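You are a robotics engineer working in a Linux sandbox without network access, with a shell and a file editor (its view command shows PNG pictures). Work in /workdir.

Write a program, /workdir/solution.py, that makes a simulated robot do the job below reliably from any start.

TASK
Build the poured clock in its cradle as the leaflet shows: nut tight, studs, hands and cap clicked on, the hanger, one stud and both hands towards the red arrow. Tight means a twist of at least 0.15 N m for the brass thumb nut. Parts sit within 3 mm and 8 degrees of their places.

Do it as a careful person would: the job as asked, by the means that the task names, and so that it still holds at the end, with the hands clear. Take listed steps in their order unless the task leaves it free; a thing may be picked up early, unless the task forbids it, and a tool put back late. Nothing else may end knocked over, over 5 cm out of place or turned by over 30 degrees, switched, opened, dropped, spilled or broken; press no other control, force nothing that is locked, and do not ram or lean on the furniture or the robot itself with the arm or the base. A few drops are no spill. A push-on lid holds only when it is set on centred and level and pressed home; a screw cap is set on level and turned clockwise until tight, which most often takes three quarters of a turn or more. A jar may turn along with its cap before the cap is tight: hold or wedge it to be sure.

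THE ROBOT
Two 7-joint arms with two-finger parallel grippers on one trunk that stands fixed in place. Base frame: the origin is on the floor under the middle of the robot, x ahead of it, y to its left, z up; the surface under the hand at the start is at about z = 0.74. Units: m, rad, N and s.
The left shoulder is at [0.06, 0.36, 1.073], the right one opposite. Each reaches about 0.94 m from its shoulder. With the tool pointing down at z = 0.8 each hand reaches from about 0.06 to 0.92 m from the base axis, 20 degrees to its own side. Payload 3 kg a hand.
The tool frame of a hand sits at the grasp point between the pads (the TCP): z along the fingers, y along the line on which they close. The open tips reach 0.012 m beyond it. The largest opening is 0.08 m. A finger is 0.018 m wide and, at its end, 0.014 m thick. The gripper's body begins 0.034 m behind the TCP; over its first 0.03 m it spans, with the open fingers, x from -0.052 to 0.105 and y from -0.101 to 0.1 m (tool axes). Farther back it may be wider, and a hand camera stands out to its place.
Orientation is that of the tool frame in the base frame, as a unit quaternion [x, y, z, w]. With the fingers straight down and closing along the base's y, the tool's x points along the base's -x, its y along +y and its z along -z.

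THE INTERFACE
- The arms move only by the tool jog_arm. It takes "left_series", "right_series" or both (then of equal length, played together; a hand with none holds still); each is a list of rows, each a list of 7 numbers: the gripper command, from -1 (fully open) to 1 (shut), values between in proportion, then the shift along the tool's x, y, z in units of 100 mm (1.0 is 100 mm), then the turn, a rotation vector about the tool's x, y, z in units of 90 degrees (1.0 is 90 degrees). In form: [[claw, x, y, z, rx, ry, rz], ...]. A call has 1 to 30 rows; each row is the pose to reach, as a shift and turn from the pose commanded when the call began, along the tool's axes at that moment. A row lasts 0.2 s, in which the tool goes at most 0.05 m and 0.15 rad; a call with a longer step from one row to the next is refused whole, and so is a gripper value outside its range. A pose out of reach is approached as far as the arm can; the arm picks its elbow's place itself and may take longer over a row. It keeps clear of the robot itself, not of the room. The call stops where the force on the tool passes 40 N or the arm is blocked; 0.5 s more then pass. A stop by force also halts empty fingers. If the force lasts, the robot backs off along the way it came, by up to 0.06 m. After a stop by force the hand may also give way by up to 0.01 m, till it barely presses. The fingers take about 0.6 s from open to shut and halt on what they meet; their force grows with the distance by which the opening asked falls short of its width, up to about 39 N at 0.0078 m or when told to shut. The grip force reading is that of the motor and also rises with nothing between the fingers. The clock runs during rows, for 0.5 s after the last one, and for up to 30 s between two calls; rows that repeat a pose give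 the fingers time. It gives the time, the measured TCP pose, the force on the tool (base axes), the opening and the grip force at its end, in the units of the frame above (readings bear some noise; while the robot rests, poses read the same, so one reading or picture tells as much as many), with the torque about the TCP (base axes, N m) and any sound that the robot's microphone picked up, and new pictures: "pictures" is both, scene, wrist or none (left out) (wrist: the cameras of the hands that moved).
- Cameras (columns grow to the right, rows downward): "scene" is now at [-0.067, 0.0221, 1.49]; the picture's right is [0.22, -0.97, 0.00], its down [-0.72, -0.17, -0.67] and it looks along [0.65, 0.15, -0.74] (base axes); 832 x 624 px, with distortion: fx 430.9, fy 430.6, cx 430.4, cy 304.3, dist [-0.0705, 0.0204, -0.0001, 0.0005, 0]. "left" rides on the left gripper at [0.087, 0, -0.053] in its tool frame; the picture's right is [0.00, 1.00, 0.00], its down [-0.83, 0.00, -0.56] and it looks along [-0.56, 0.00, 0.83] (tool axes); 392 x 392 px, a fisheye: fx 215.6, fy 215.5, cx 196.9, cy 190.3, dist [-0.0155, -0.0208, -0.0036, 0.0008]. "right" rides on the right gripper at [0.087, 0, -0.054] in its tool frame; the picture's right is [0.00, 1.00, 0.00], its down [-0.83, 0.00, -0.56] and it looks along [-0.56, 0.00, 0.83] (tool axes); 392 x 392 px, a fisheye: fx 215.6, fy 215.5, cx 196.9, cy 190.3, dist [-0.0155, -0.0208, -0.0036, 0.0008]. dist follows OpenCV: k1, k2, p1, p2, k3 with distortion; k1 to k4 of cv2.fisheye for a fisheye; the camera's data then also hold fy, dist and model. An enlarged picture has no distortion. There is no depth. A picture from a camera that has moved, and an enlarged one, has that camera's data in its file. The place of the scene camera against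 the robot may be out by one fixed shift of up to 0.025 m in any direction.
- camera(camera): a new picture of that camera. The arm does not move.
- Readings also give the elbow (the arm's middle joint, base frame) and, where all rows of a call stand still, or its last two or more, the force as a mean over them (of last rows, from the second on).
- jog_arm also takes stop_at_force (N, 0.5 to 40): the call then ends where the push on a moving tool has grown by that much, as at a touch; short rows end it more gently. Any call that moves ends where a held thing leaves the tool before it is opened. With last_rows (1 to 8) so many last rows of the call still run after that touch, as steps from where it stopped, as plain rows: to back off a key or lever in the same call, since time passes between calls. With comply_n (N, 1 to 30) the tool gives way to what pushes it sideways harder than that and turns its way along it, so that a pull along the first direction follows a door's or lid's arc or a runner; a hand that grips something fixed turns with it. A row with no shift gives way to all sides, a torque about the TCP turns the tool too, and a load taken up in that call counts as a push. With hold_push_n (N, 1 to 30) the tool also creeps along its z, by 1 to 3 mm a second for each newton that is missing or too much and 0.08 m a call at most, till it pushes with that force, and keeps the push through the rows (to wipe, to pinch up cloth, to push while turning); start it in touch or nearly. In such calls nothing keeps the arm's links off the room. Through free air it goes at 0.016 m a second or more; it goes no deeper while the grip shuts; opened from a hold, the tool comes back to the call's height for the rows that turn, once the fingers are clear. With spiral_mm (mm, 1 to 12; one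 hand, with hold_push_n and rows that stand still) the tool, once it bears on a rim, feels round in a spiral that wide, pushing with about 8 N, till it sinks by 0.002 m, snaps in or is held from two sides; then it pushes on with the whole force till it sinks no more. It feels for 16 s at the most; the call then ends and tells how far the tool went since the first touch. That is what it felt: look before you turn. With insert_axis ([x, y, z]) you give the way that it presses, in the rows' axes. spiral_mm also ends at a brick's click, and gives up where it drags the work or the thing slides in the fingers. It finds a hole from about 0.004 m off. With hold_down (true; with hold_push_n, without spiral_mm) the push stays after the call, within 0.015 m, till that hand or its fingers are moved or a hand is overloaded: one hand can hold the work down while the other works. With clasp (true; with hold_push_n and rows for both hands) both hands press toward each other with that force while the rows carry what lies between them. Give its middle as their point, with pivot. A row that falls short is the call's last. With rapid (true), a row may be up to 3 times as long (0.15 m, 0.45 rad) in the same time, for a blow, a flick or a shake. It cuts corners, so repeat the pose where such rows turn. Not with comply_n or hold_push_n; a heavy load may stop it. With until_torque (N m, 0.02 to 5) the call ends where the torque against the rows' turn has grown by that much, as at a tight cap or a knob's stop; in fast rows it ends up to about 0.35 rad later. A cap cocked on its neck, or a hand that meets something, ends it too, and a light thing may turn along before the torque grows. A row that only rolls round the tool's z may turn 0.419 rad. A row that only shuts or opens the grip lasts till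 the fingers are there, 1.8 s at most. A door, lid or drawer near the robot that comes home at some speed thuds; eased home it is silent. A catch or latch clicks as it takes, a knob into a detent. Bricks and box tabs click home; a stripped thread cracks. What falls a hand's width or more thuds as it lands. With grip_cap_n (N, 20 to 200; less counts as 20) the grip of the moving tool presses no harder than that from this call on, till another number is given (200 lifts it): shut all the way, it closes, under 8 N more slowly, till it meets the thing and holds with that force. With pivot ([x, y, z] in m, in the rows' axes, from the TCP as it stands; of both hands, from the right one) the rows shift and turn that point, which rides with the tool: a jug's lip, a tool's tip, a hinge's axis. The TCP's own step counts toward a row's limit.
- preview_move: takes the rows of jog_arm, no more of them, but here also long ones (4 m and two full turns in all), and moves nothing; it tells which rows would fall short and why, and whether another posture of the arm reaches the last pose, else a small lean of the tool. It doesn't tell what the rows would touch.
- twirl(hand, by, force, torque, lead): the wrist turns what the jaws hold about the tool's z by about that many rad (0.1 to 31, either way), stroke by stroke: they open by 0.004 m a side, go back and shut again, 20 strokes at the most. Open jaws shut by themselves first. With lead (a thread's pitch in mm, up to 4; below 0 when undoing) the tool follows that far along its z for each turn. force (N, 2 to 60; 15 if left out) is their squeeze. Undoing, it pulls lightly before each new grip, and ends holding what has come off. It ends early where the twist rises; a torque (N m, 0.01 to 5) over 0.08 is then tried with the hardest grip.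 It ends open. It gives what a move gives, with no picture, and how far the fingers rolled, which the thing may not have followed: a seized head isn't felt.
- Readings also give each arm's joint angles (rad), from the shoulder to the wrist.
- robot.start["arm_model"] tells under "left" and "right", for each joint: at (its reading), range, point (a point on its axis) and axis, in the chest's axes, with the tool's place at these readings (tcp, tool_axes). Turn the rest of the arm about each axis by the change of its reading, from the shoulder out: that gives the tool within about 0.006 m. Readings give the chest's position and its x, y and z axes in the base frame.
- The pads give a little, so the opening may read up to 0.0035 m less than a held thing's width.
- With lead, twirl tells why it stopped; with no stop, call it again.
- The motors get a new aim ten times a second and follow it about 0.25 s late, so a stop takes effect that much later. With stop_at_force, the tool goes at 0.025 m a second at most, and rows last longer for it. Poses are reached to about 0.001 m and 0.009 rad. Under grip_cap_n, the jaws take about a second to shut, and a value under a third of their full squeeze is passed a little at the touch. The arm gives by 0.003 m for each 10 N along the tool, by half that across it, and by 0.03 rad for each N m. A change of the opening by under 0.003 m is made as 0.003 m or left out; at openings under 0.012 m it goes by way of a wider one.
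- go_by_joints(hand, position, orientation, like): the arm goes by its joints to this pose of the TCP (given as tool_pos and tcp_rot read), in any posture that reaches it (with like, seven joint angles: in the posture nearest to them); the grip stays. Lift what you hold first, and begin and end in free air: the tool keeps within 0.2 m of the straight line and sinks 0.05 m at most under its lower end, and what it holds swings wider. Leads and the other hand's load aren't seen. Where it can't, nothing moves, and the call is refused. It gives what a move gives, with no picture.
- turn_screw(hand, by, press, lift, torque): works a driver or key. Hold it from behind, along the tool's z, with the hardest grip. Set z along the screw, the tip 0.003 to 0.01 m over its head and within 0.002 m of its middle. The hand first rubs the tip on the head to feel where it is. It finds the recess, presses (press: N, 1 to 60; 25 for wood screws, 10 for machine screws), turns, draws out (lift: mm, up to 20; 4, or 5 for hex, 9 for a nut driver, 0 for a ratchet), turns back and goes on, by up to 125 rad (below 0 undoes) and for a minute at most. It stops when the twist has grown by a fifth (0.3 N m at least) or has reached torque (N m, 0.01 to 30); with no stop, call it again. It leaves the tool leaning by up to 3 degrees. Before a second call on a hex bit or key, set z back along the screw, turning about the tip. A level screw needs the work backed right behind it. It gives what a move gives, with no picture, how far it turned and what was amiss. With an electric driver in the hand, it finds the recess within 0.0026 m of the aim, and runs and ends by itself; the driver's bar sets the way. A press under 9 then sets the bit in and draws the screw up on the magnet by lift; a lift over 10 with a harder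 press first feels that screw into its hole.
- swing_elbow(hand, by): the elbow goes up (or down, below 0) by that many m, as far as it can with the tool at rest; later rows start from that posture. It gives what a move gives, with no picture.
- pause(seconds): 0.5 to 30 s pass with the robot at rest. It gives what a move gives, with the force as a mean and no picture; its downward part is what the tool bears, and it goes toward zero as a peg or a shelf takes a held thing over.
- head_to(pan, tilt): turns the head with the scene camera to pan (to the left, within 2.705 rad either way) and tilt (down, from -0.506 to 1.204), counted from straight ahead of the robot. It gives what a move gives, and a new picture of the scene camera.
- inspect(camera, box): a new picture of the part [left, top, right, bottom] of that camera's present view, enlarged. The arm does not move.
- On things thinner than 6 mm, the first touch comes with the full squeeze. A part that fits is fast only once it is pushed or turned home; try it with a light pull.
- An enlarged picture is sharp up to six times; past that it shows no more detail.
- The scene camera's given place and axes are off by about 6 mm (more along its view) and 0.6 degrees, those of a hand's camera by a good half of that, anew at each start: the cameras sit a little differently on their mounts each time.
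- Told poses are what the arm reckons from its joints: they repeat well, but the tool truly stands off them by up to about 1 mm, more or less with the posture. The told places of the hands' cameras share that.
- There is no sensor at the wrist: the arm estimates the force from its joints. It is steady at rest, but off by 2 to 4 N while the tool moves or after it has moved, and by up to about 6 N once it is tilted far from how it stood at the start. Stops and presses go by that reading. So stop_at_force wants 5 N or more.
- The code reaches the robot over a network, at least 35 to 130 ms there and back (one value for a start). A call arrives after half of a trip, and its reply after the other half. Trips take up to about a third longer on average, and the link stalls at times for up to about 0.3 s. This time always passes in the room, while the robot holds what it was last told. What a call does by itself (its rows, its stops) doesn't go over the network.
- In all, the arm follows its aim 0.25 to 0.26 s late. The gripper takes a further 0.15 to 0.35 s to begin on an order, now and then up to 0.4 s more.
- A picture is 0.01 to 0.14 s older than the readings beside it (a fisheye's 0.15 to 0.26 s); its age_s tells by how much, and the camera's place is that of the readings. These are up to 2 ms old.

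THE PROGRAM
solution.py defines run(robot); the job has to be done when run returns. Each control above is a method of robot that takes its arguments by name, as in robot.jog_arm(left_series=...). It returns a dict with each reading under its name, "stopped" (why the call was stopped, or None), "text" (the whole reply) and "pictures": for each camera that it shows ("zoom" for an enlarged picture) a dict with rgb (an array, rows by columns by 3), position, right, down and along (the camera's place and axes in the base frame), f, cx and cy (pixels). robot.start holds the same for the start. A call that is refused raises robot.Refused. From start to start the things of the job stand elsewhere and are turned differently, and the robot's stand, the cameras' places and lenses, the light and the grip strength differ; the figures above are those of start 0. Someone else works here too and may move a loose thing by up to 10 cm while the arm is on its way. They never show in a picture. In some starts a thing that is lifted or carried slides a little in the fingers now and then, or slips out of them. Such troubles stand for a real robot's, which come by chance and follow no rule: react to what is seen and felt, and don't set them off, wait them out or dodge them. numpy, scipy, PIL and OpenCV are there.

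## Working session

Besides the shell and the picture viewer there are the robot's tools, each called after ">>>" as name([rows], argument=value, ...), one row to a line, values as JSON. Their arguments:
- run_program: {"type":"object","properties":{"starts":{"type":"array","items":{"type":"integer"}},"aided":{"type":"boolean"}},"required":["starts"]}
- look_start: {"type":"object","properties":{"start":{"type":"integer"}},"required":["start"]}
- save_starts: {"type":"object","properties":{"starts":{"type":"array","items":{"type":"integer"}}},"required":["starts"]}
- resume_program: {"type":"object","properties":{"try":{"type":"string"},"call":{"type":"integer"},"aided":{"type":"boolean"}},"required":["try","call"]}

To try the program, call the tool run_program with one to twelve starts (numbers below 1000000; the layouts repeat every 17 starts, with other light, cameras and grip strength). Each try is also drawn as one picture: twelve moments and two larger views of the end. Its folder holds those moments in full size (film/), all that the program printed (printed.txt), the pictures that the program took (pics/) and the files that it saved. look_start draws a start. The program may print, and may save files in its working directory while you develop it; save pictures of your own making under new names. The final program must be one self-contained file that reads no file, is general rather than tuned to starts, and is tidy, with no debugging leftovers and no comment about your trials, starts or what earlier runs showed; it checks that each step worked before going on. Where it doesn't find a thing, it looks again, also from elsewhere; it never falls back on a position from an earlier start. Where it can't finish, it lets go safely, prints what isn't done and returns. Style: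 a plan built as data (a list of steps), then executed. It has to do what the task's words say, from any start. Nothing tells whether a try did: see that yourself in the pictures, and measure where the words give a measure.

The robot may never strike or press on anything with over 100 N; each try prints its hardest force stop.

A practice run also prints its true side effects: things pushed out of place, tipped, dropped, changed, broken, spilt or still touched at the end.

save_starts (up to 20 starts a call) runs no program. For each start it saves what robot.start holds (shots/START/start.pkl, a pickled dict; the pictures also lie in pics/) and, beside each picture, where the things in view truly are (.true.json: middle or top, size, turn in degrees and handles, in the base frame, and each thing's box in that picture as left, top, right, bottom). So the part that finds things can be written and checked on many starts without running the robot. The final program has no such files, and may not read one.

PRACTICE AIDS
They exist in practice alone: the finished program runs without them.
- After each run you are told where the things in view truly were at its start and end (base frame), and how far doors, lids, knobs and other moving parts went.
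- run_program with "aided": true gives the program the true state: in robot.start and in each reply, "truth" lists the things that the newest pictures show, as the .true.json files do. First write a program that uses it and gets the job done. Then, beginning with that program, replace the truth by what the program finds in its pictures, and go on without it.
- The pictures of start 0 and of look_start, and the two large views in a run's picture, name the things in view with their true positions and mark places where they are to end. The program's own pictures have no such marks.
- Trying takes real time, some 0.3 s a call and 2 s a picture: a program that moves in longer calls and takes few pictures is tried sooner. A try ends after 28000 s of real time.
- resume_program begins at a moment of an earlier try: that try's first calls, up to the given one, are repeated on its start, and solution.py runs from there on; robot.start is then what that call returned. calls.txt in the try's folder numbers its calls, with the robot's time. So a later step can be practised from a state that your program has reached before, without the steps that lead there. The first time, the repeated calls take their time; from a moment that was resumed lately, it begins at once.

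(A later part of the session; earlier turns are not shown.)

>>> run_program(starts=[400,401,402,403,404,405,406,407,408,409,410,411], aided=true)

```text
start 400: the program ran to its end; ended at 622 s after 253 calls; force stops 0; side effects: none; picture: runs/076_start400/film.png
truly, at the start (base frame, m): clock cradle middle [0.697, -0.055, 0.763], turned 77.0 degrees; black clock movement middle [0.531, 0.182, 0.773], turned 7.0 degrees; poured clock face middle [0.728, 0.261, 0.782], turned -89.0 degrees; brass thumb nut middle [0.527, -0.252, 0.753], turned -3.0 degrees; brass hour stud middle [0.692, -0.357, 0.756], turned -123.0 degrees; brass hour stud middle [0.683, -0.323, 0.756], turned 32.0 degrees; short yellow hand middle [0.627, -0.297, 0.759], turned -93.0 degrees; long white hand middle [0.633, -0.357, 0.759], turned -93.0 degrees; clock hand board middle [0.661, -0.364, 0.749], turned -93.0 degrees; clock face board middle [0.678, 0.261, 0.759], turned -89.0 degrees
truly, at the end (base frame, m): clock cradle middle [0.697, -0.055, 0.763], turned 77.0 degrees; black clock movement middle [0.721, -0.037, 0.79], turned -12.0 degrees; poured clock face middle [0.728, 0.261, 0.782], turned -89.0 degrees; brass thumb nut middle [0.527, -0.252, 0.753], turned -3.0 degrees; brass hour stud middle [0.692, -0.357, 0.756], turned -123.0 degrees; brass hour stud middle [0.683, -0.323, 0.756], turned 32.0 degrees; short yellow hand middle [0.627, -0.297, 0.759], turned -93.0 degrees; long white hand middle [0.633, -0.357, 0.759], turned -93.0 degrees; clock hand board middle [0.661, -0.364, 0.749], turned -93.0 degrees
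movement into the nest, hanger to the arrow: the movement has slipped out of the fingers
movement into the nest, hanger to the arrow: the right arm fell short
movement into the nest, hanger to the arrow: the right arm fell short
movement into the nest, hanger to the arrow: the movement is not where it was seen
movement into the nest, hanger to the arrow: the left arm fell short
movement into the nest, hanger to the arrow: the left arm fell short
movement into the nest, hanger to the arrow: the right arm fell short
movement into the nest, hanger to the arrow: the movement has slipped out of the fingers
movement into the nest, hanger to the arrow: the movement is not where it was seen
movement into the nest, hanger to the arrow: the movement is not where it was seen
Not done: movement into the nest, hanger to the arrow; face over the shaft; nut tight, a stud hole to the arrow; first stud clicked in; second stud clicked in; third stud clicked in; fourth stud clicked in; yellow hand clicked on, to the arrow; white hand clicked on, to the arrow; cap clicked on

start 401: the program ran to its end; ended at 1060 s after 483 calls; force stops 0; side effects: none; picture: runs/076_start401/film.png
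truly, at the start (base frame, m): clock cradle middle [0.638, 0.122, 0.763], turned -5.0 degrees; black clock movement middle [0.562, 0.411, 0.77], turned 97.0 degrees; poured clock face middle [0.781, 0.493, 0.782], turned -91.0 degrees; brass thumb nut middle [0.529, -0.141, 0.753], turned -79.0 degrees; brass hour stud middle [0.62, -0.19, 0.756], turned -174.0 degrees; brass hour stud middle [0.7, -0.062, 0.756], turned -64.0 degrees; brass hour stud middle [0.745, -0.128, 0.756], turned 147.0 degrees; brass hour stud middle [0.841, -0.243, 0.747], turned -142.0 degrees; short yellow hand middle [0.64, -0.085, 0.759], turned -90.0 degrees; long white hand middle [0.649, -0.145, 0.759], turned -90.0 degrees; red centre cap middle [0.712, -0.209, 0.753], turned -26.0 degrees; clock hand board middle [0.678, -0.15, 0.749], turned -90.0 degrees; clock face board middle [0.731, 0.494, 0.759], turned -91.0 degrees; clock leaflet middle [0.943, 0.15, 0.873], turned -90.0 degrees
truly, at the end (base frame, m): clock cradle middle [0.638, 0.122, 0.763], turned -5.0 degrees; black clock movement middle [0.639, 0.117, 0.794], turned -5.0 degrees; poured clock face middle [0.637, 0.108, 0.789], turned -96.0 degrees; brass thumb nut middle [0.638, 0.108, 0.796], turned -71.0 degrees; brass hour stud middle [0.708, 0.101, 0.794], turned -153.0 degrees; brass hour stud middle [0.644, 0.178, 0.794], turned -60.0 degrees; brass hour stud middle [0.631, 0.037, 0.794], turned 171.0 degrees; brass hour stud middle [0.567, 0.115, 0.794], turned -99.0 degrees; short yellow hand middle [0.64, 0.126, 0.805], turned -6.0 degrees; long white hand middle [0.64, 0.135, 0.811], turned -5.0 degrees; red centre cap middle [0.638, 0.108, 0.818], turned -3.0 degrees
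The clock is built.

start 402: the program ran to its end; ended at 1053 s after 471 calls; force stops 0; side effects: none; picture: runs/076_start402/film.png
truly, at the start (base frame, m): clock cradle middle [0.649, 0.101, 0.763], turned -85.0 degrees; black clock movement middle [0.545, 0.289, 0.773], turned -170.0 degrees; poured clock face middle [0.709, 0.389, 0.782], turned -84.0 degrees; brass thumb nut middle [0.524, -0.13, 0.749], turned 75.0 degrees; brass hour stud middle [0.71, -0.155, 0.756], turned 13.0 degrees; brass hour stud middle [0.679, -0.397, 0.746], turned -4.0 degrees; brass hour stud middle [0.705, -0.298, 0.756], turned -17.0 degrees; short yellow hand middle [0.64, -0.185, 0.759], turned -90.0 degrees; long white hand middle [0.649, -0.245, 0.759], turned -90.0 degrees; clock hand board middle [0.678, -0.25, 0.749], turned -90.0 degrees; clock face board middle [0.659, 0.384, 0.759], turned -84.0 degrees
truly, at the end (base frame, m): clock cradle middle [0.649, 0.102, 0.763], turned -85.0 degrees; black clock movement middle [0.644, 0.102, 0.794], turned -85.0 degrees; poured clock face middle [0.635, 0.101, 0.789], turned -86.0 degrees; brass thumb nut middle [0.635, 0.101, 0.796], turned 91.0 degrees; brass hour stud middle [0.706, 0.106, 0.794], turned 26.0 degrees; brass hour stud middle [0.564, 0.095, 0.794], turned -15.0 degrees; brass hour stud middle [0.63, 0.172, 0.794], turned -131.0 degrees; brass hour stud middle [0.641, 0.03, 0.794], turned 16.0 degrees; short yellow hand middle [0.653, 0.102, 0.805], turned -86.0 degrees; long white hand middle [0.662, 0.103, 0.811], turned -85.0 degrees; red centre cap middle [0.635, 0.101, 0.818], turned 117.0 degrees; clock face board middle [0.659, 0.384, 0.759], turned -84.0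 degrees
The clock is built.

start 403: the program ran to its end; ended at 971 s after 442 calls; force stops 0; side effects: none; picture: runs/076_start403/film.png
truly, at the start (base frame, m): clock cradle middle [0.728, 0.0, 0.763], turned -90.0 degrees; black clock movement middle [0.472, 0.231, 0.768], turned 122.0 degrees; poured clock face middle [0.728, 0.294, 0.782], turned -102.0 degrees; brass thumb nut middle [0.548, -0.191, 0.744], turned -34.0 degrees; brass hour stud middle [0.786, -0.294, 0.756], turned -70.0 degrees; brass hour stud middle [0.799, -0.254, 0.756], turned 15.0 degrees; brass hour stud middle [0.886, -0.368, 0.747], turned 159.0 degrees; brass hour stud middle [0.791, -0.182, 0.747], turned -144.0 degrees; short yellow hand middle [0.69, -0.235, 0.759], turned -90.0 degrees; long white hand middle [0.699, -0.295, 0.759], turned -90.0 degrees; red centre cap middle [0.796, -0.214, 0.753], turned -63.0 degrees; clock face board middle [0.679, 0.304, 0.759], turned -102.0 degrees; clock hand board middle [0.728, -0.3, 0.749], turned -90.0 degrees; clock leaflet middle [0.993, 0.0, 0.873], turned -90.0 degrees
truly, at the end (base frame, m): clock cradle middle [0.728, 0.0, 0.763], turned -90.0 degrees; black clock movement middle [0.722, 0.0, 0.794], turned -90.0 degrees; poured clock face middle [0.714, 0.001, 0.789], turned -89.0 degrees; brass thumb nut middle [0.713, 0.0, 0.796], turned -32.0 degrees; brass hour stud middle [0.712, 0.072, 0.794], turned -42.0 degrees; brass hour stud middle [0.715, -0.07, 0.794], turned -15.0 degrees; brass hour stud middle [0.643, 0.0, 0.794], turned -169.0 degrees; brass hour stud middle [0.785, 0.003, 0.794], turned 163.0 degrees; short yellow hand middle [0.731, 0.0, 0.805], turned -90.0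 degrees; long white hand middle [0.74, 0.0, 0.811], turned -90.0 degrees; red centre cap middle [0.713, 0.0, 0.818], turned -47.0 degrees
The clock is built.

start 404: the program ran to its end; ended at 1076 s after 493 calls; force stops 0; side effects: none; picture: runs/076_start404/film.png
truly, at the start (base frame, m): clock cradle middle [0.693, 0.08, 0.763], turned -154.0 degrees; black clock movement middle [0.523, 0.412, 0.773], turned 82.0 degrees; poured clock face middle [0.709, 0.368, 0.782], turned -97.0 degrees; brass thumb nut middle [0.514, -0.317, 0.744], turned -164.0 degrees; brass hour stud middle [0.767, -0.166, 0.756], turned 10.0 degrees; brass hour stud middle [0.719, -0.337, 0.756], turned 12.0 degrees; brass hour stud middle [0.691, -0.216, 0.756], turned -100.0 degrees; brass hour stud middle [0.682, -0.279, 0.756], turned -177.0 degrees; short yellow hand middle [0.64, -0.185, 0.759], turned -90.0 degrees; long white hand middle [0.649, -0.245, 0.759], turned -90.0 degrees; clock face board middle [0.66, 0.374, 0.759], turned -97.0 degrees; clock leaflet middle [0.943, 0.05, 0.873], turned -90.0 degrees; clock hand board middle [0.678, -0.25, 0.749], turned -90.0 degrees
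truly, at the end (base frame, m): clock cradle middle [0.694, 0.08, 0.763], turned -154.0 degrees; black clock movement middle [0.692, 0.085, 0.794], turned -154.0 degrees; poured clock face middle [0.688, 0.094, 0.789], turned -64.0 degrees; brass thumb nut middle [0.688, 0.093, 0.796], turned -140.0 degrees; brass hour stud middle [0.658, 0.158, 0.794], turned 66.0 degrees; brass hour stud middle [0.624, 0.063, 0.794], turned 52.0 degrees; brass hour stud middle [0.753, 0.124, 0.794], turned -85.0 degrees; brass hour stud middle [0.719, 0.03, 0.794], turned -110.0 degrees; short yellow hand middle [0.696, 0.077, 0.805], turned -155.0 degrees; long white hand middle [0.7, 0.069, 0.811], turned -154.0 degrees; red centre cap middle [0.688, 0.093, 0.818], turned 112.0 degrees; clock face board middle [0.66, 0.374, 0.759], turned -97.0 degrees
The clock is built.

start 405: the program ran to its end; ended at 994 s after 449 calls; force stops 0; side effects: none; picture: runs/076_start405/film.png
truly, at the start (base frame, m): clock cradle middle [0.727, -0.038, 0.763], turned 79.0 degrees; black clock movement middle [0.56, 0.28, 0.773], turned 158.0 degrees; poured clock face middle [0.734, 0.273, 0.782], turned -78.0 degrees; brass thumb nut middle [0.448, -0.242, 0.744], turned -168.0 degrees; brass hour stud middle [0.788, -0.258, 0.756], turned -174.0 degrees; brass hour stud middle [0.687, -0.333, 0.756], turned -61.0 degrees; short yellow hand middle [0.69, -0.235, 0.759], turned -90.0 degrees; long white hand middle [0.699, -0.295, 0.759], turned -90.0 degrees; clock hand board middle [0.728, -0.3, 0.749], turned -90.0 degrees; clock face board middle [0.685, 0.263, 0.759], turned -78.0 degrees
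truly, at the end (base frame, m): clock cradle middle [0.728, -0.038, 0.763], turned 79.0 degrees; black clock movement middle [0.735, -0.038, 0.794], turned 79.0 degrees; poured clock face middle [0.743, -0.04, 0.789], turned -101.0 degrees; brass thumb nut middle [0.743, -0.04, 0.796], turned 174.0 degrees; brass hour stud middle [0.757, 0.03, 0.794], turned -155.0 degrees; brass hour stud middle [0.812, -0.053, 0.794], turned 2.0 degrees; brass hour stud middle [0.673, -0.026, 0.794], turned 153.0 degrees; brass hour stud middle [0.729, -0.109, 0.794], turned 79.0 degrees; short yellow hand middle [0.726, -0.037, 0.805], turned 79.0 degrees; long white hand middle [0.717, -0.035, 0.811], turned 80.0 degrees; red centre cap middle [0.743, -0.04, 0.818], turned 87.0 degrees
The clock is built.

start 406: the program ran to its end; ended at 2347 s after 1116 calls; force stops 0; side effects: none; picture: runs/076_start406/film.png
truly, at the start (base frame, m): clock cradle middle [0.741, -0.081, 0.763], turned 160.0 degrees; black clock movement middle [0.621, 0.129, 0.773], turned -173.0 degrees; poured clock face middle [0.766, 0.261, 0.782], turned -82.0 degrees; brass thumb nut middle [0.684, -0.314, 0.753], turned -167.0 degrees; brass hour stud middle [0.813, -0.485, 0.747], turned -30.0 degrees; brass hour stud middle [0.759, -0.397, 0.756], turned -141.0 degrees; brass hour stud middle [0.794, -0.426, 0.756], turned -117.0 degrees; short yellow hand middle [0.74, -0.285, 0.759], turned -90.0 degrees; long white hand middle [0.749, -0.345, 0.759], turned -90.0 degrees; clock face board middle [0.716, 0.254, 0.759], turned -82.0 degrees; clock hand board middle [0.778, -0.35, 0.749], turned -90.0 degrees
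truly, at the end (base frame, m): clock cradle middle [0.798, -0.058, 0.763], turned 160.0 degrees; black clock movement middle [0.8, -0.053, 0.794], turned 160.0 degrees; poured clock face middle [0.802, -0.045, 0.789], turned -103.0 degrees; brass thumb nut middle [0.461, 0.0, 0.744], turned -120.0 degrees; brass hour stud middle [0.813, -0.485, 0.747], turned -30.0 degrees; brass hour stud middle [0.759, -0.397, 0.756], turned -141.0 degrees; brass hour stud middle [0.794, -0.426, 0.756], turned -117.0 degrees; short yellow hand middle [0.74, -0.285, 0.759], turned -90.0 degrees; long white hand middle [0.749, -0.345, 0.759], turned -90.0 degrees
movement into the nest, hanger to the arrow: the movement and its place are not seen where they were
movement into the nest, hanger to the arrow: the movement has slipped out of the fingers
nut tight, a stud hole to the arrow: the nut has slipped out of the fingers
nut tight, a stud hole to the arrow: the nut has slipped out of the fingers
nut tight, a stud hole to the arrow: the nut does not come within reach of its place
nut tight, a stud hole to the arrow: the nut does not come within reach of its place
nut tight, a stud hole to the arrow: the nut does not come within reach of its place
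nut tight, a stud hole to the arrow: the nut does not come within reach of its place
nut tight, a stud hole to the arrow: the nut does not come within reach of its place
nut tight, a stud hole to the arrow: the nut does not come within reach of its place
nut tight, a stud hole to the arrow: the nut does not come within reach of its place
nut tight, a stud hole to the arrow: the nut does not come within reach of its place
Not done: nut tight, a stud hole to the arrow; first stud clicked in; second stud clicked in; third stud clicked in; fourth stud clicked in; yellow hand clicked on, to the arrow; white hand clicked on, to the arrow; cap clicked on

start 407: the program ran to its end; ended at 1200 s after 524 calls; force stops 0; side effects: none; picture: runs/076_start407/film.png
truly, at the start (base frame, m): clock cradle middle [0.639, 0.116, 0.763], turned 103.0 degrees; black clock movement middle [0.529, 0.363, 0.773], turned 109.0 degrees; poured clock face middle [0.698, 0.428, 0.782], turned -94.0 degrees; brass thumb nut middle [0.546, -0.061, 0.753], turned -43.0 degrees; brass hour stud middle [0.647, -0.171, 0.756], turned -105.0 degrees; brass hour stud middle [0.682, -0.248, 0.756], turned -118.0 degrees; brass hour stud middle [0.694, -0.038, 0.756], turned 65.0 degrees; brass hour stud middle [0.723, -0.246, 0.756], turned 151.0 degrees; short yellow hand middle [0.623, -0.08, 0.759], turned -87.0 degrees; long white hand middle [0.635, -0.139, 0.759], turned -87.0 degrees; clock hand board middle [0.664, -0.143, 0.749], turned -87.0 degrees; clock face board middle [0.648, 0.431, 0.759], turned -94.0 degrees; clock leaflet middle [0.938, 0.152, 0.873], turned -92.0 degrees
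truly, at the end (base frame, m): clock cradle middle [0.639, 0.116, 0.763], turned 103.0 degrees; black clock movement middle [0.646, 0.117, 0.794], turned 104.0 degrees; poured clock face middle [0.655, 0.12, 0.789], turned -76.0 degrees; brass thumb nut middle [0.655, 0.119, 0.796], turned -33.0 degrees; brass hour stud middle [0.724, 0.137, 0.794], turned -60.0 degrees; brass hour stud middle [0.638, 0.189, 0.794], turned 72.0 degrees; brass hour stud middle [0.672, 0.051, 0.794], turned 64.0 degrees; brass hour stud middle [0.586, 0.102, 0.794], turned -180.0 degrees; short yellow hand middle [0.637, 0.115, 0.805], turned 102.0 degrees; long white hand middle [0.628, 0.113, 0.811], turned 103.0 degrees; red centre cap middle [0.655, 0.119, 0.818], turned -32.0 degrees; clock face board middle [0.648, 0.431, 0.759], turned -94.0 degrees
third stud clicked in: the stud has moved
third stud clicked in: the stud is not in its place
The clock is built.

start 408: the program ran to its end; ended at 1100 s after 498 calls; force stops 0; side effects: none; picture: runs/076_start408/film.png
truly, at the start (base frame, m): clock cradle middle [0.697, 0.156, 0.763], turned 82.0 degrees; black clock movement middle [0.519, 0.473, 0.773], turned 141.0 degrees; poured clock face middle [0.715, 0.483, 0.782], turned -91.0 degrees; brass thumb nut middle [0.518, -0.181, 0.749], turned -162.0 degrees; brass hour stud middle [0.682, -0.274, 0.747], turned 53.0 degrees; brass hour stud middle [0.643, -0.219, 0.756], turned 173.0 degrees; brass hour stud middle [0.749, -0.214, 0.756], turned 124.0 degrees; brass hour stud middle [0.65, -0.114, 0.756], turned -118.0 degrees; short yellow hand middle [0.64, -0.085, 0.759], turned -90.0 degrees; long white hand middle [0.649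, -0.145, 0.759], turned -90.0 degrees; red centre cap middle [0.696, -0.203, 0.753], turned -131.0 degrees; clock hand board middle [0.678, -0.15, 0.749], turned -90.0 degrees
truly, at the end (base frame, m): clock cradle middle [0.697, 0.157, 0.763], turned 82.0 degrees; black clock movement middle [0.704, 0.155, 0.794], turned 82.0 degrees; poured clock face middle [0.713, 0.154, 0.789], turned -99.0 degrees; brass thumb nut middle [0.713, 0.154, 0.796], turned 153.0 degrees; brass hour stud middle [0.702, 0.084, 0.794], turned -3.0 degrees; brass hour stud middle [0.724, 0.224, 0.794], turned -148.0 degrees; brass hour stud middle [0.643, 0.165, 0.794], turned 145.0 degrees; brass hour stud middle [0.783, 0.143, 0.794], turned -49.0 degrees; short yellow hand middle [0.695, 0.156, 0.805], turned 82.0 degrees; long white hand middle [0.686, 0.157, 0.811], turned 82.0 degrees; red centre cap middle [0.713, 0.154, 0.818], turned -108.0 degrees; clock face board middle [0.665, 0.485, 0.759], turned -91.0 degrees
The clock is built.

start 409: the program ran to its end; ended at 1144 s after 517 calls; force stops 0; side effects: none; picture: runs/076_start409/film.png
truly, at the start (base frame, m): clock cradle middle [0.645, 0.154, 0.763], turned -64.0 degrees; black clock movement middle [0.381, 0.334, 0.764], turned 19.0 degrees; poured clock face middle [0.728, 0.45, 0.782], turned -90.0 degrees; brass thumb nut middle [0.571, -0.244, 0.753], turned 12.0 degrees; brass hour stud middle [0.72, -0.219, 0.756], turned -16.0 degrees; brass hour stud middle [0.697, -0.051, 0.756], turned 0.0 degrees; brass hour stud middle [0.617, -0.249, 0.756], turned 145.0 degrees; brass hour stud middle [0.74, -0.298, 0.746], turned 28.0 degrees; short yellow hand middle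 [0.634, -0.081, 0.759], turned -92.0 degrees; long white hand middle [0.641, -0.142, 0.759], turned -92.0 degrees; red centre cap middle [0.842, -0.233, 0.744], turned 88.0 degrees; clock hand board middle [0.669, -0.148, 0.749], turned -92.0 degrees; clock face board middle [0.678, 0.45, 0.759], turned -90.0 degrees; clock leaflet middle [0.941, 0.169, 0.873], turned -90.0 degrees
truly, at the end (base frame, m): clock cradle middle [0.646, 0.153, 0.763], turned -64.0 degrees; black clock movement middle [0.641, 0.152, 0.794], turned -64.0 degrees; poured clock face middle [0.632, 0.147, 0.789], turned -64.0 degrees; brass thumb nut middle [0.632, 0.148, 0.796], turned 22.0 degrees; brass hour stud middle [0.601, 0.211, 0.794], turned 12.0 degrees; brass hour stud middle [0.664, 0.083, 0.794], turned -4.0 degrees; brass hour stud middle [0.696, 0.178, 0.794], turned 177.0 degrees; brass hour stud middle [0.569, 0.116, 0.794], turned -152.0 degrees; short yellow hand middle [0.649, 0.156, 0.805], turned -64.0 degrees; long white hand middle [0.657, 0.159, 0.811], turned -65.0 degrees; red centre cap middle [0.632, 0.148, 0.818], turned 116.0 degrees; clock face board middle [0.678, 0.45, 0.759], turned -90.0 degrees
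yellow hand clicked on, to the arrow: the yellow hand has slipped out of the fingers
The clock is built.

start 410: the program ran to its end; ended at 1216 s after 547 calls; force stops 0; side effects: none; picture: runs/076_start410/film.png
truly, at the start (base frame, m): clock cradle middle [0.724, 0.07, 0.763], turned -105.0 degrees; black clock movement middle [0.605, 0.279, 0.773], turned 65.0 degrees; poured clock face middle [0.76, 0.345, 0.782], turned -85.0 degrees; brass thumb nut middle [0.632, -0.375, 0.75], turned -14.0 degrees; brass hour stud middle [0.741, -0.201, 0.756], turned 4.0 degrees; short yellow hand middle [0.675, -0.188, 0.759], turned -86.0 degrees; long white hand middle [0.689, -0.248, 0.759], turned -86.0 degrees; clock hand board middle [0.718, -0.25, 0.749], turned -86.0 degrees; clock face board middle [0.71, 0.341, 0.759], turned -85.0 degrees
truly, at the end (base frame, m): clock cradle middle [0.725, 0.07, 0.763], turned -105.0 degrees; black clock movement middle [0.719, 0.071, 0.794], turned -106.0 degrees; poured clock face middle [0.71, 0.073, 0.789], turned -105.0 degrees; brass thumb nut middle [0.71, 0.074, 0.796], turned -81.0 degrees; brass hour stud middle [0.779, 0.055, 0.794], turned 15.0 degrees; brass hour stud middle [0.692, 0.005, 0.794], turned -78.0 degrees; brass hour stud middle [0.728, 0.142, 0.794], turned 154.0 degrees; brass hour stud middle [0.642, 0.092, 0.794], turned -6.0 degrees; short yellow hand middle [0.728, 0.069, 0.805], turned -106.0 degrees; long white hand middle [0.736, 0.065, 0.811], turned -108.0 degrees; red centre cap middle [0.71, 0.074, 0.818], turned -134.0 degrees
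nut tight, a stud hole to the arrow: the nut has slipped out of the fingers
white hand clicked on, to the arrow: the white hand has slipped out of the fingers
The clock is built.

start 411: the program ran to its end; ended at 1121 s after 497 calls; force stops 0; side effects: none; picture: runs/076_start411/film.png
truly, at the start (base frame, m): clock cradle middle [0.678, 0.0, 0.763], turned -90.0 degrees; black clock movement middle [0.503, 0.188, 0.769], turned 115.0 degrees; poured clock face middle [0.728, 0.3, 0.782], turned -90.0 degrees; brass thumb nut middle [0.567, -0.256, 0.753], turned 158.0 degrees; brass hour stud middle [0.761, -0.281, 0.756], turned -11.0 degrees; brass hour stud middle [0.815, -0.264, 0.756], turned -17.0 degrees; brass hour stud middle [0.695, -0.299, 0.756], turned 93.0 degrees; brass hour stud middle [0.683, -0.198, 0.756], turned -173.0 degrees; short yellow hand middle [0.633, -0.233, 0.759], turned -98.0 degrees; long white hand middle [0.634, -0.294, 0.759], turned -98.0 degrees; red centre cap middle [0.735, -0.32, 0.753], turned -162.0 degrees; clock hand board middle [0.662, -0.303, 0.749], turned -98.0 degrees; clock face board middle [0.678, 0.3, 0.759], turned -90.0 degrees; clock leaflet middle [0.947, 0.016, 0.873], turned -89.0 degrees
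truly, at the end (base frame, m): clock cradle middle [0.678, 0.001, 0.763], turned -90.0 degrees; black clock movement middle [0.673, 0.0, 0.794], turned -90.0 degrees; poured clock face middle [0.664, 0.001, 0.789], turned -90.0 degrees; brass thumb nut middle [0.664, 0.0, 0.796], turned 154.0 degrees; brass hour stud middle [0.664, 0.072, 0.794], turned 20.0 degrees; brass hour stud middle [0.593, 0.001, 0.794], turned 14.0 degrees; brass hour stud middle [0.735, 0.001, 0.794], turned 125.0 degrees; brass hour stud middle [0.664, -0.07, 0.794], turned -169.0 degrees; short yellow hand middle [0.682, 0.0, 0.805], turned -90.0 degrees; long white hand middle [0.691, 0.0, 0.811], turned -90.0 degrees; red centre cap middle [0.664, 0.0, 0.818], turned -134.0 degrees
first stud clicked in: the stud is not where it was seen
The clock is built.
```

```bash
cd /workdir; sed -n '/=== step 1 /,$p' runs/076_start400/log.txt | sed 's/  */ /g' | cut -c1-200 | head -90
```

```text
=== step 1 at call 17 real 31s: movement into the nest, hanger to the arrow
 survey cra:[713 -57] mov:[538 183] fac:[728 270] nut:[528 -259] stu:[749 -226],[689 -365],[681 -330],[737 -378] yel:[603 -303] whi:[604 -365] cap:[745 -345]
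20 42s travel<examine l [583.9 134.2 853.6] hd -20 ln -0 rl 0 F[-1. -0. -2.] w79.9 J[ 0.5 0.4 -0.1 2.2 0.1 0.6 0. ] e1.33
21 44s travel<examine l [583.9 134.4 853.6] hd -20 ln -0 rl 0 F[-1. -0. -2.] w79.9 J[ 0.5 0.4 -0.1 2.2 0.1 0.6 0. ] e1.33
23 46s travel<examine l [548.9 211.2 822.8] hd -20 ln -0 rl 0 F[-1. -0. -2.] w79.9 J[ 0.4 0.3 -0.1 2.4 0.1 0.4 -0.1] e1.34
 obs4 fitted<identify s0.90 [531.2 173.8 748.7] yaw 7.3 tilt 0.4 d[-6.6 -9.4 8.7] || movement[531, 182, 773]y97t0 face[728, 261, 782]y1t0
 route 0.7s right cost 0.83 mid [0. 0. 8.2] pick [531.3 173.8 765.2] hd 7 ln 0 rl 0 place [712.9 -57.7 786.2] hd 76 ln 0 rl 0
25 54s travel<park l [ 340.5 499.9 1011.2] hd 15 ln -0 rl 0 F[ 0. 1. -1.] w79.9 J[-0.1 -0.7 -0.4 2.9 -0.3 1. 0. ] e1.36
26 55s travel<sight r [ 341.7 -501.2 1009.3] hd -15 ln 0 rl 0 F[ 0. 0. -2.] w79.9 J[-0.3 -0.7 -0.1 2.9 -0.1 1. -0.1] e1.37
27 61s travel<sight r [591.5 -93. 867.8] hd 57 ln 1 rl 0 F[ 0. -0. -0.] w75.9 J[ 0.3 0.4 0.2 2. -0.1 0.7 -0.4] e1.32
28 65s travel<sight r [529.2 174.6 801.9] hd 88 ln 0 rl 0 F[-1. 0. -1.] w75.9 J[ 0.6 0.9 0.3 1.5 -0.3 0.8 -0.5] e1.21
 obs6 spot<sight s0.88 [531.5 173.2 749.9] yaw 97.2 tilt 0.5 d[ 0.3 -0.6 1.2] || movement[531, 182, 773]y97t0 face[728, 261, 782]y1t0
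30 69s travel<sight r [531.2 173.4 790.5] hd 7 ln 0 rl 0 F[ 0. -0. -0.] w75.9 J[ 0.8 0.9 0.1 1.5 -0.1 0.8 0.7] e1.21
 obs7 spot<sight s0.89 [531.5 173.5 749.5] yaw 97.2 tilt 0.3 d[ 0. 0.3 -0.4] || movement[531, 182, 773]y97t0 face[728, 261, 782]y1t0
32 70s grip<close_on r [531.2 173.4 790.6] hd 7 ln 0 rl 0 F[ 1. -0. -1.] w65.9 
33 71s lower<close_on r [531.3 173.6 774.1] hd 7 ln 0 rl 0 F[ 0. 0. -2.] w65.9 
34 73s lower<close_on r [531.4 173.6 765.3] hd 7 ln 0 rl 0 F[ 0. -0. -2.] w65.9 
35 75s grip<close_on r [531.4 173.5 765.3] hd 7 ln 0 rl 0 F[-0. 0. -2.] w55.4 
36 76s rise<lift r [531.1 173.2 795.6] hd 7 ln 0 rl 0 F[ 2. -0. -4.] w55.4 
37 78s travel<sight r [580.6 128.1 839.5] hd 41 ln 0 rl 0 F[-0. 0. -1.] w45.4 stopped in row 9 (right hand): the held thing left the tool; J[ 0.6 0.8 0.2 1.5 -0.1 0.9 0.1] e1.24
 !! stopped in row 9 (right hand): the held thing left the tool; the commanded pose is now the measured one
>>> movement into the nest, hanger to the arrow: the movement has slipped out of the fingers
38 80s let_go<recover r [580.7 128.1 839.7] hd 41 ln 0 rl 0 F[ 0. -0. -1.] w55.9 
39 82s rise<let_go r [580.9 128. 869.7] hd 41 ln 0 rl 0 F[ 1. -1. -4.] w55.9 
40 88s travel<park r [ 462.7 -431.6 976.6] hd -1 ln 0 rl 0 F[ 0. 1. -2.] w55.9 J[-0. -0.3 -0.2 2.6 -0.1 0.8 -0.1] e1.40
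41 92s travel<park r [ 341.5 -500.6 1009.9] hd -15 ln 0 rl -0 F[ 0. 2. -0.] w55.9 J[-0.2 -0.7 -0.2 2.9 -0.2 1. -0.1] e1.37
 survey cra:[713 -58] mov:[586 70] fac:[725 266] nut:[530 -257] stu:[748 -224],[689 -361],[681 -327],[736 -374] yel:[604 -300] whi:[605 -362] cap:[745 -342]
44 93s travel<examine r [ 341.5 -500.6 1009.9] hd -15 ln 0 rl -0 F[ 0. 2. -0.] w55.9 J[-0.2 -0.7 -0.2 2.9 -0.2 1. -0.1] e1.37
45 100s travel<examine r [ 733.3 -127.8 905.8] hd 62 ln -0 rl -0 F[-0. -1. -2.] w79.9 J[ 0.3 0.7 0. 1.5 -0. 1. -0.7] e1.27
46 103s travel<examine r [757.7 -7.6 887.1] hd 75 ln 0 rl -0 F[ 1. -0. -2.] w79.9 J[ 0.4 1. 0.1 1. -0.1 1.1 -0.8] e1.18
48 105s travel<examine r [683.8 -50.5 857.1] hd 75 ln 0 rl -0 F[-0. 2. -2.] w79.9 J[ 0.4 0.7 0.1 1.6 -0.1 0.8 -0.8] e1.26
 obs8 fitted<identify s0.25 [717. -63.1 782.5] yaw -103.0 tilt 7.1 d[ 4.1 -5.3 12.5] || cradle[697, -55, 763]y167t0 movement[586, 52, 763]y106t131
 obs10 fitted<identify s0.25 [717.8 -62.5 781.9] yaw -103.6 tilt 11.5 d[ 1.5 -3.9 11.1] || cradle[697, -55, 763]y167t0 movement[586, 52, 763]y106t131
50 115s travel<park r [ 384.6 -489.1 994.9] hd -6 ln -0 rl 0 F[ 1. 1. -2.] w79.9 J[-0.1 -0.5 -0.3 2.8 -0.2 0.9 -0.1] e1.39
51 117s travel<park r [ 340.2 -500.1 1009.1] hd -15 ln 0 rl 0 F[ 0. 2. -2.] w79.9 J[-0.2 -0.7 -0.3 2.9 -0.2 1. -0.1] e1.37
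 survey cra:[713 -58] mov:[586 70] fac:[725 266] nut:[530 -257] stu:[748 -224],[689 -361],[736 -374],[681 -327] yel:[604 -300] whi:[605 -362] cap:[745 -342]
54 124s travel<examine l [649.6 109. 862.5] hd 21 ln 0 rl 0 F[ 1. 2. -2.] w79.9 J[ 0.4 0.6 -0. 1.9 0. 0.7 0.8] e1.30
55 126s travel<examine l [653.2 65. 852.3] hd 21 ln -0 rl 0 F[-0. -0. -1.] w79.9 J[ 0.5 0.6 -0. 1.8 0. 0.8 0.8] e1.28
57 128s travel<examine l [575.5 97.7 822.9] hd 21 ln -0 rl 0 F[ 0. 1. -0.] w79.9 J[ 0.5 0.5 -0. 2.1 0. 0.5 0.8] e1.31
 obs12 fitted<identify s0.23 [581.4 61.9 741. ] yaw 11.9 tilt 11.3 d[-4.5 -8.2 1. ] || movement[586, 52, 763]y106t131 cradle[697, -55, 763]y167t0
 obs14 fitted<identify s0.62 [582.4 63.3 761.3] yaw -164.4 tilt 49.2 d[ 0. -6.8 20.5] || movement[586, 52, 763]y106t131 cradle[697, -55, 763]y167t0
 route 0.2s right cost 2.15 mid [4. 0. 9.6] pick [578.6 77. 772. ] hd 106 ln 29 rl 0 place [713.4 -57.8 788.4] hd -14 ln -20 rl 0
59 138s travel<park l [ 352.5 494.6 1003.7] hd 15 ln 0 rl 0 F[-1. 1. -1.] w79.9 J[-0.1 -0.7 -0.4 2.8 -0.3 1. 0.1] e1.37
60 139s travel<park l [ 340.1 500. 1010.1] hd 15 ln 0 rl 0 F[-2. -0. -2.] w79.9 J[-0.1 -0.7 -0.4 2.9 -0.3 1. 0. ] e1.36
61 140s travel<sight r [ 340.2 -500.1 1009.1] hd -15 ln 0 rl 0 F[ 0. -0. -3.] w79.9 J[-0.2 -0.7 -0.3 2.9 -0.2 1. -0.1] e1.37
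62 147s travel<sight r [ 610.4 -107.6 853.8] hd 17 ln 23 rl 2 F[-1. -1. -2.] w75.9 J[0.3 0.7 0.1 1.6 0. 1.2 0.1] e1.27
63 150s travel<sight r [594.6 69.1 809.5] hd 26 ln 29 rl 0 F[ 1. -1. -1.] w75.9 J[ 0.6 1.2 0.1 0.8 -0. 1.6 0.2] e1.12
 obs16 spot<sight s0.52 [583.4 63.3 761.1] yaw -74.4 tilt 48.9 d[ 1. -0.1 -0.1] || movement[586, 52, 763]y106t131 cradle[697, -55, 763]y167t0
65 155s travel<sight r [579.3 77.8 796.9] hd 106 ln 29 rl 0 F[ 1. 0. -2.] w75.9 J[ 0.7 0.9 0.1 1.4 -0.6 1.2 -0.7] e1.20
 obs17 spot<sight s0.58 [582.8 63. 761.8] yaw -74.4 tilt 48.7 d[-0.6 -0.2 0.6] || movement[586, 52, 763]y106t131 cradle[697, -55, 763]y167t0
67 156s grip<close_on r [579.3 77.8 797. ] hd 106 ln 29 rl 0 F[ 1. 0. -2.] w65.9 
68 157s lower<close_on r [579.2 76.3 781.6] hd 106 ln 29 rl 0 F[ 0. 2. -0.] w65.9 
69 159s lower<close_on r [579.4 76.4 773.5] hd 106 ln 29 rl 0 F[-0. 0. -2.] w65.9 
70 160s grip<close_on r [579.4 76.4 773.5] hd 106 ln 29 rl 0 F[-0. 0. -2.] w55.4 
71 162s rise<lift r [579. 76.6 803.5] hd 106 ln 29 rl 0 F[-0. 1. -4.] w55.4 
72 166s travel<sight r [710.6 -64. 819.8] hd 67 ln -20 rl -0 F[-0. -1. 7.] w55.4 J[ 0. 0.8 0.4 1.7 -0. 0.4 -0.8] e1.24
 obs18 see_load<spot s0.45 [ 6.4 0. 17.4] yaw 0.0 tilt 160.1 d[0. 0. 0.4]
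 obs19 see_load<spot s0.44 [ 6.5 0. 17.4] yaw 0.0 tilt 160.0 d[0.2 0. 0.4]
 obs20 spot<sight s0.90 [712.2 -58.5 769.9] yaw 166.5 tilt 0.0 d[-0.7 -0.7 -0.1] || cradle[697, -55, 763]y167t0 movement[707, -72, 794]y66t180
74 171s travel<sight r [707.8 -55.3 818.8] hd -14 ln -21 rl 0 F[-4. -5. 30.] w55.4 J[ 0.8 0.8 -0.3 1.7 -0. 0.4 0.8] e1.24
>>> movement into the nest, hanger to the arrow: the right arm fell short
75 172s rise<recover r [705.5 -56.2 829.8] hd -13 ln -20 rl -0 F[ 2. 0. -2.] w55.4 
76 179s travel<park r [ 385.5 -488.8 993.3] hd -15 ln -1 rl -1 F[ 0. -1. -3.] w55.4 J[ 0.2 -0.6 -0.6 2.8 -0.5 0.9 0.2] e1.37
77 181s travel<park r [ 339.5 -499.2 1010.3] hd -15 ln 0 rl -0 F[ 0. 0. -2.] w55.4 J[ 0.1 -0.8 -0.6 2.8 -0.5 1.1 0.2] e1.34
78 182s park<park r [ 339.5 -499.9 1009.9] hd -15 ln 0 rl 0 F[-1. -0. -2.] w55.4 J[-0.3 -0.7 -0.2 2.9 -0.2 1. -0.1] e1.37
 survey cra:[714 -57] fac:[730 269] nut:[528 -259] stu:[688 -364],[748 -226],[680 -329],[735 -377] yel:[602 -302] whi:[603 -365] cap:[744 -345]
81 190s travel<sight r [ 703. -112.5 850.8] hd 61 ln -19 rl 1 F[ 0. -0. -3.] w55.4 J[ 0.2 0.6 0.1 1.8 0.3 0.5 -1. ] e1.28
82 192s travel<sight r [711.5 -64.9 818.5] hd 66 ln -20 rl -0 F[0. 1. 2.] w55.4 J[ 0.3 0.8 0.2 1.7 0.3 0.4 -1.1] e1.25
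 obs21 see_load<spot s0.43 [ 6.3 0. 16.3] yaw 0.0 tilt 159.2 d[-0.1 -0. -1.1]
 obs22 see_load<spot s0.43 [ 6. 0.1 16.2] yaw 0.0 tilt 158.8 d[-0.3 0. -1.2]
 obs23 spot<sight s0.90 [711.9 -58.3 769.8] yaw 166.4 tilt 0.0 d[-1. -0.6 -0.2] || cradle[697, -55, 763]y167t0 movement[708, -74, 794]y66t179
84 196s travel<sight r [706.9 -55.6 817.7] hd -13 ln -20 rl 0 F[-4. -2. 28.] w55.4 J[ 1. 0.9 -0.5 1.7 0.3 0.4 0.6] e1.23
>>> movement into the nest, hanger to the arrow: the right arm fell short
85 198s rise<recover r [705.2 -56.2 830.4] hd -13 ln -20 rl -0 F[-0. 1. -5.] w55.4 
86 202s travel<set_aside r [460. -0. 808.5] hd 45 ln -20 rl 0 F[ 2. -0. -3.] w55.4 J[ 0.7 0.4 0.1 2.4 0.2 -0.1 -0.2] e1.32
87 202s lower<set_aside r [460. 0.5 806.7] hd 45 ln -21 rl 1 F[ 1. 0. -3.] w55.4 
88 206s lower<set_aside r [460.5 0.9 787.8] hd 45 ln -21 rl 1 F[-1. 1. -1.] w55.4 stopped in row 15 (right hand): the force on the tool change 
89 208s let_go<set_aside r [460.4 0.9 787.8] hd 45 ln -21 rl 0 F[-1. 1. -1.] w65.3 
90 209s rise<let_go r [460. -0.1 817.9] hd 45 ln -21 rl 0 F[-1. 1. -3.] w65.3 
91 216s travel<park r [ 400.2 -448.4 977.7] hd -5 ln -3 rl -0 F[-0. -0. -2.] w65.3 J[ 0. -0.5 -0.3 2.8 -0.2 0.8 0. ] e1.39
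92 218s travel<park r [ 340.2 -498.3 1011.7] hd -15 ln 0 rl -0 F[ 1. 0. -4.] w65.3 J[-0.1 -0.7 -0.4 2.9 -0.3 1. 0. ] e1.36
 survey cra:[714 -57] mov:[438 -23] fac:[730 269] nut:[529 -259] stu:[749 -226],[688 -364],[735 -377],[680 -329] yel:[603 -302] whi:[603 -364] cap:[744 -345]
95 220s travel<examine r [ 340.2 -498.3 1011.7] hd -15 ln 0 rl -0 F[ 0. 0. -4.] w65.3 J[-0.1 -0.7 -0.4 2.9 -0.3 1. 0. ] e1.36
96 226s travel<examine r [ 761.1 -133.9 898.5] hd 21 ln 0 rl -0 F[ 0. -2. -3.] w79.9 J[ 0.4 0.8 -0.1 1.4 0.1 1. -0.1] e1.24
97 228s travel<examine r [780.8 -61.1 886.4] hd 24 ln -0 rl 0 F[-1. 1. -3.] w79.9 J[ 0.4 1. -0.1 1. 0.1 1.1 -0.1] e1.18
99 231s travel<examine r [700.4 -31.1 857. ] hd 24 ln -0 rl 0 F[ 2. 1. -1.] w79.9 J[ 0.5 0.8 -0.1 1.5 0.1 0.9 0. ] e1.24
 obs24 fitted<identify s0.29 [713. -64.6 777.3] yaw 167.4 tilt 2.3 d[ 0.1 -6.9 7.3] || cradle[697, -55, 763]y167t0 yellow[627, -297, 759]y-3t0
 obs26 fitted<identify s0.29 [714.4 -62.2 774. ] yaw -103.6 tilt 13.0 d[-1.9 -3.7 3.2] || cradle[697, -55, 763]y167t0 yellow[627, -297, 759]y-3t0
101 240s travel<park r [ 387.6 -489.2 995.7] hd -11 ln 0 rl 0 F[-0. 1. -2.] w79.9 J[ 0. -0.5 -0.4 2.8 -0.3 0.9 0. ] e1.38
102 242s travel<park r [ 340.8 -500.2 1009.8] hd -15 ln 0 rl 0 F[ 1. 0. -3.] w79.9 J[-0.1 -0.7 -0.4 2.9 -0.3 1. 0. ] e1.36
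```

```bash
cd /workdir; W=180 dev/lg 076_start406 3 3 | head -70
```

```text
=== step 3 at call 130 real 268s: nut tight, a stud hole to the arrow
 survey cra:[782 -40] fac:[807 -49] nut:[679 -317] stu:[862 -401],[804 -486],[754 -400],[788 -428],[792 -48] yel:[716 -288] whi:[721 -349] cap:[802 -305]
 obs39 fitted<identify s0.86 [683.6 -314.3 749.6] y0.0 t0.1 d[4.3 2.7 0.6] || nut[684, -314, 753]y-77t0 yellow[740, -285, 759]y0t0
 route 0.0s none
 route 0.3s right cost 0.62 mid [0,0,10.3] pick [683.7 -314.3 763.8] hd 0 ln 0 rl 0 place [460,0,754.8] hd 45 ln 0 rl 0
 obs41 spot<sight s0.85 [684.1 -314.7 749.2] y0.0 t0.1 d[0.4 0.4 0.3] || nut[684, -314, 753]y-77t0 yellow[740, -285, 759]y0t0
 obs42 spot<sight s0.77 [683.9 -314.1 748.8] y0.0 t0.1 d[0.2 0.6 0.4] || nut[684, -314, 753]y-77t0 yellow[740, -285, 759]y0t0
145 307s lower<close_on r [683.7 -314.6 771.7] hd 0 ln 0 rl 0 F[1,0,-1] w32.0 
146 309s lower<close_on r [684.7 -314.5 763.8] hd 0 ln 0 rl 0 F[0,2,0] w32.0 
 !! stopped in row 4 (right hand): the held thing left the tool; the commanded pose is now the measured one
>>> nut tight, a stud hole to the arrow: the nut has slipped out of the fingers
 survey cra:[782 -38] fac:[808 -47] nut:[676 -294] stu:[863 -398],[756 -397],[791 -426],[807 -483],[792 -46] yel:[718 -286] whi:[724 -347] cap:[804 -303]
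 obs43 fitted<identify s0.89 [676.9 -293.4 749.5] y0.0 t0.2 d[0.6 0.8 0.5] || nut[677, -292, 753]y-73t0 yellow[740, -285, 759]y0t0
 route 0.0s none
 route 0.3s right cost 0.62 mid [0,0,10.3] pick [676.9 -293.3 763.8] hd 0 ln 0 rl 0 place [460,0,754.8] hd 45 ln 0 rl 0
 obs45 spot<sight s0.79 [677.5 -292.3 748.6] y0.0 t0.2 d[0.5 1,0.9] || nut[677, -292, 753]y-73t0 yellow[740, -285, 759]y0t0
 obs46 spot<sight s0.80 [677.3 -292.7 748.5] y0.0 t0.2 d[0.2 0.3 0.1] || nut[677, -292, 753]y-73t0 yellow[740, -285, 759]y0t0
166 348s lower<close_on r [677.7 -292.7 771.2] hd 0 ln 0 rl 0 F[0,-1,0] w32.0 
167 350s lower<close_on r [677.5 -292.7 763.6] hd 0 ln 0 rl 0 F[0,0,-1] w32.0 
 obs47 see_load<put_down s0.86 [0.4 0.2 14.7] y-180.0 t179.8 d[0.1 0.2 0.5]
172 359s lower<put_down r [459.9 0,762.9] hd 45 ln 0 rl 0 F[0,0,-2] w21.6 
173 361s lower<put_down r [460.1 0.3 754.7] hd 45 ln 0 rl 0 F[-1,-1,-1] w21.6 
 survey cra:[781 -38] fac:[808 -47] nut:[457 -1] stu:[756 -398],[807 -484],[864 -399],[790 -426],[792 -47] yel:[718 -286] whi:[723 -347] cap:[804 -303]
 obs48 fitted<identify s0.87 [459.8 0.6 740.8] y0.0 t0.1 d[2.5 0.5 0.8] || nut[459, 1, 744]y-28t0 cradle[798, -58, 763]y-110t0
 route 0.0s none
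 route 0.4s left cost 0.62 mid [0,0,10.3] pick [459.8 0.6 754.8] hd -45 ln 0 rl 0 place [460,0,754.8] hd -45 ln 0 rl 0
 obs50 spot<sight s0.82 [459.4 1.6 740.7] y0.0 t0.1 d[0.3 2.1 0,] || nut[459, 1, 744]y-28t0 cradle[798, -58, 763]y-110t0
 obs51 spot<sight s0.84 [458.9 1,740.2] y0.0 t0.1 d[0.6 0.6 0.6] || nut[459, 1, 744]y-28t0 cradle[798, -58, 763]y-110t0
196 415s lower<close_on l [459.1 0.4 763.1] hd -45 ln 0 rl 0 F[0,0,2] w32.8 
197 417s lower<close_on l [458.9 0.9 754.9] hd -45 ln 0 rl 0 F[1,0,2] w32.8 
 !! stopped in row 4 (left hand): the held thing left the tool; the commanded pose is now the measured one
>>> nut tight, a stud hole to the arrow: the nut has slipped out of the fingers
 survey cra:[782 -39] fac:[808 -48] nut:[457 -4] stu:[754 -398],[803 -485],[862 -399],[788 -426],[792 -47] yel:[717 -287] whi:[722 -348] cap:[802 -304]
 obs52 fitted<identify s0.81 [457.8 -3,740.4] y0.0 t0.1 d[0.6 1.1 0.4] || nut[458, -3, 744]y-33t0 cradle[798, -58, 763]y-110t0
 route 0.0s none
 route 0.4s left cost 0.62 mid [0,0,10.3] pick [457.9 -3,754.8] hd -45 ln 0 rl 0 place [460,0,754.8] hd -45 ln 0 rl 0
 obs54 spot<sight s0.85 [457.3 -3.3 740.9] y0.0 t0.1 d[0.5 0.3 0.5] || nut[458, -3, 744]y-33t0 cradle[798, -58, 763]y-110t0
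 obs55 spot<sight s0.86 [457.8 -2.7 740.2] y0.0 t0.1 d[0.5 0.5 0.7] || nut[458, -3, 744]y-33t0 cradle[798, -58, 763]y-110t0
220 471s lower<close_on l [457.8 -2.3 762.4] hd -45 ln 0 rl 0 F[0,0,0] w32.0 
221 473s lower<close_on l [458.3 -2.2 755.2] hd -45 ln 0 rl 0 F[1,1,0] w32.0 
 obs56 see_load<put_down s0.87 [0.1 0.1 15.1] y180.0 t179.3 d[0.1 0.1 0.1]
226 478s lower<put_down l [460.3 0.4 763.7] hd -45 ln 1 rl 0 F[1,1,1] w21.3 
227 480s lower<put_down l [460.1 0.6 755.4] hd -45 ln 1 rl 0 F[1,1,1] w21.3 
 survey cra:[781 -39] fac:[808 -48] nut:[459 -1] stu:[754 -398],[804 -485],[788 -427],[861 -399],[791 -47] yel:[716 -286] whi:[722 -348] cap:[802 -304]
 obs57 fitted<identify s0.80 [460,0.8 740,] y0.0 t0.1 d[0.8 0.3 0,] || nut[460, 0, 744]y-33t0 cradle[798, -58, 763]y-110t0
 route 0.0s none
 route 0.3s right cost 0.62 mid [0,0,10.3] pick [460,0.7 754.8] hd 45 ln 0 rl 0 place [460,0,754.8] hd 45 ln 0 rl 0
 obs59 spot<sight s0.83 [461.3 -1.7 740.9] y0.0 t0.1 d[1.3 -1,1,] || nut[460, 0, 744]y-33t0 cradle[798, -58, 763]y-110t0
 obs60 spot<sight s0.83 [460.3 0.8 740,] y0.0 t0.1 d[-1,1,-1] || nut[460, 0, 744]y-33t0 cradle[798, -58, 763]y-110t0
245 519s lower<close_on r [459.8 0.4 762.4] hd 45 ln 0 rl 0 F[1,0,0] w32.0 
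246 521s lower<close_on r [460.4 0.7 754.8] hd 45 ln 0 rl 0 F[0,0,0] w32.0 
 obs61 see_load<put_down s0.86 [0.2 0.2 15.1] y-180.0 t179.8 d[0.1 0.2 0,]
251 526s lower<put_down r [460.5 0.4 763.3] hd 45 ln 0 rl 0 F[0,-1,-1] w21.3 
252 528s lower<put_down r [460.5 0.5 755.2] hd 45 ln 0 rl 0 F[0,0,-1] w21.3 
 survey cra:[780 -39] fac:[808 -48] nut:[458 1] stu:[754 -399],[803 -485],[788 -427],[861 -400],[791 -48] yel:[716 -287] whi:[721 -348] cap:[802 -304]
 obs62 fitted<identify s0.78 [460,1.6 740.8] y0.0 t0.1 d[1.8 0.7 0.8] || nut[460, 1, 744]y-32t0 cradle[798, -58, 763]y-110t0
 route 0.0s none
 route 0.4s right cost 0.62 mid [0,0,10.3] pick [460.1 1.6 754.8] hd 45 ln 0 rl 0 place [460,0,754.8] hd 45 ln 0 rl 0
 obs64 spot<sight s0.82 [461.6 0.2 741.1] y0.0 t0.1 d[1.5 -1.9 0.2] || nut[460, 1, 744]y-32t0 cradle[798, -58, 763]y-110t0
 obs65 spot<sight s0.83 [460.7 0.6 739.8] y0.0 t0.1 d[0.9 0.8 -1.2] || nut[460, 1, 744]y-32t0 cradle[798, -58, 763]y-110t0
275 583s lower<close_on r [461.1 0.3 762.9] hd 45 ln 0 rl 0 F[0,1,0] w32.2 
276 585s lower<close_on r [460.5 0.7 754.9] hd 45 ln 0 rl 0 F[-1,-1,0] w32.2 
 obs66 see_load<put_down s0.85 [0.1 0.2 15.2] y-180.0 t179.8 d[0.1 0.2 0,]
281 591s lower<put_down r [459.7 0.2 762.8] hd 45 ln 0 rl 0 F[0,0,-2] w21.3 
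282 593s lower<put_down r [460.8 0.2 755.6] hd 45 ln 0 rl 0 F[1,0,-2] w21.3 
 survey cra:[782 -39] fac:[808 -48] nut:[459 0] stu:[754 -398],[861 -399],[803 -484],[788 -427],[792 -47] yel:[716 -287] whi:[721 -347] cap:[802 -304]
 obs67 fitted<identify s0.81 [460.3 0.2 740.3] y0.0 t0.1 d[1.1 0.3 0.3] || nut[461, 1, 744]y-32t0 cradle[798, -58, 763]y-110t0
 route 0.0s none
 route 0.4s right cost 0.62 mid [0,0,10.3] pick [460.3 0.2 754.8] hd 45 ln 0 rl 0 place [460,0,754.8] hd 45 ln 0 rl 0
 obs69 spot<sight s0.82 [461.6 0.6 741.1] y0.0 t0.1 d[1.3 0.8 0.7] || nut[461, 1, 744]y-32t0 cradle[798, -58, 763]y-110t0
```

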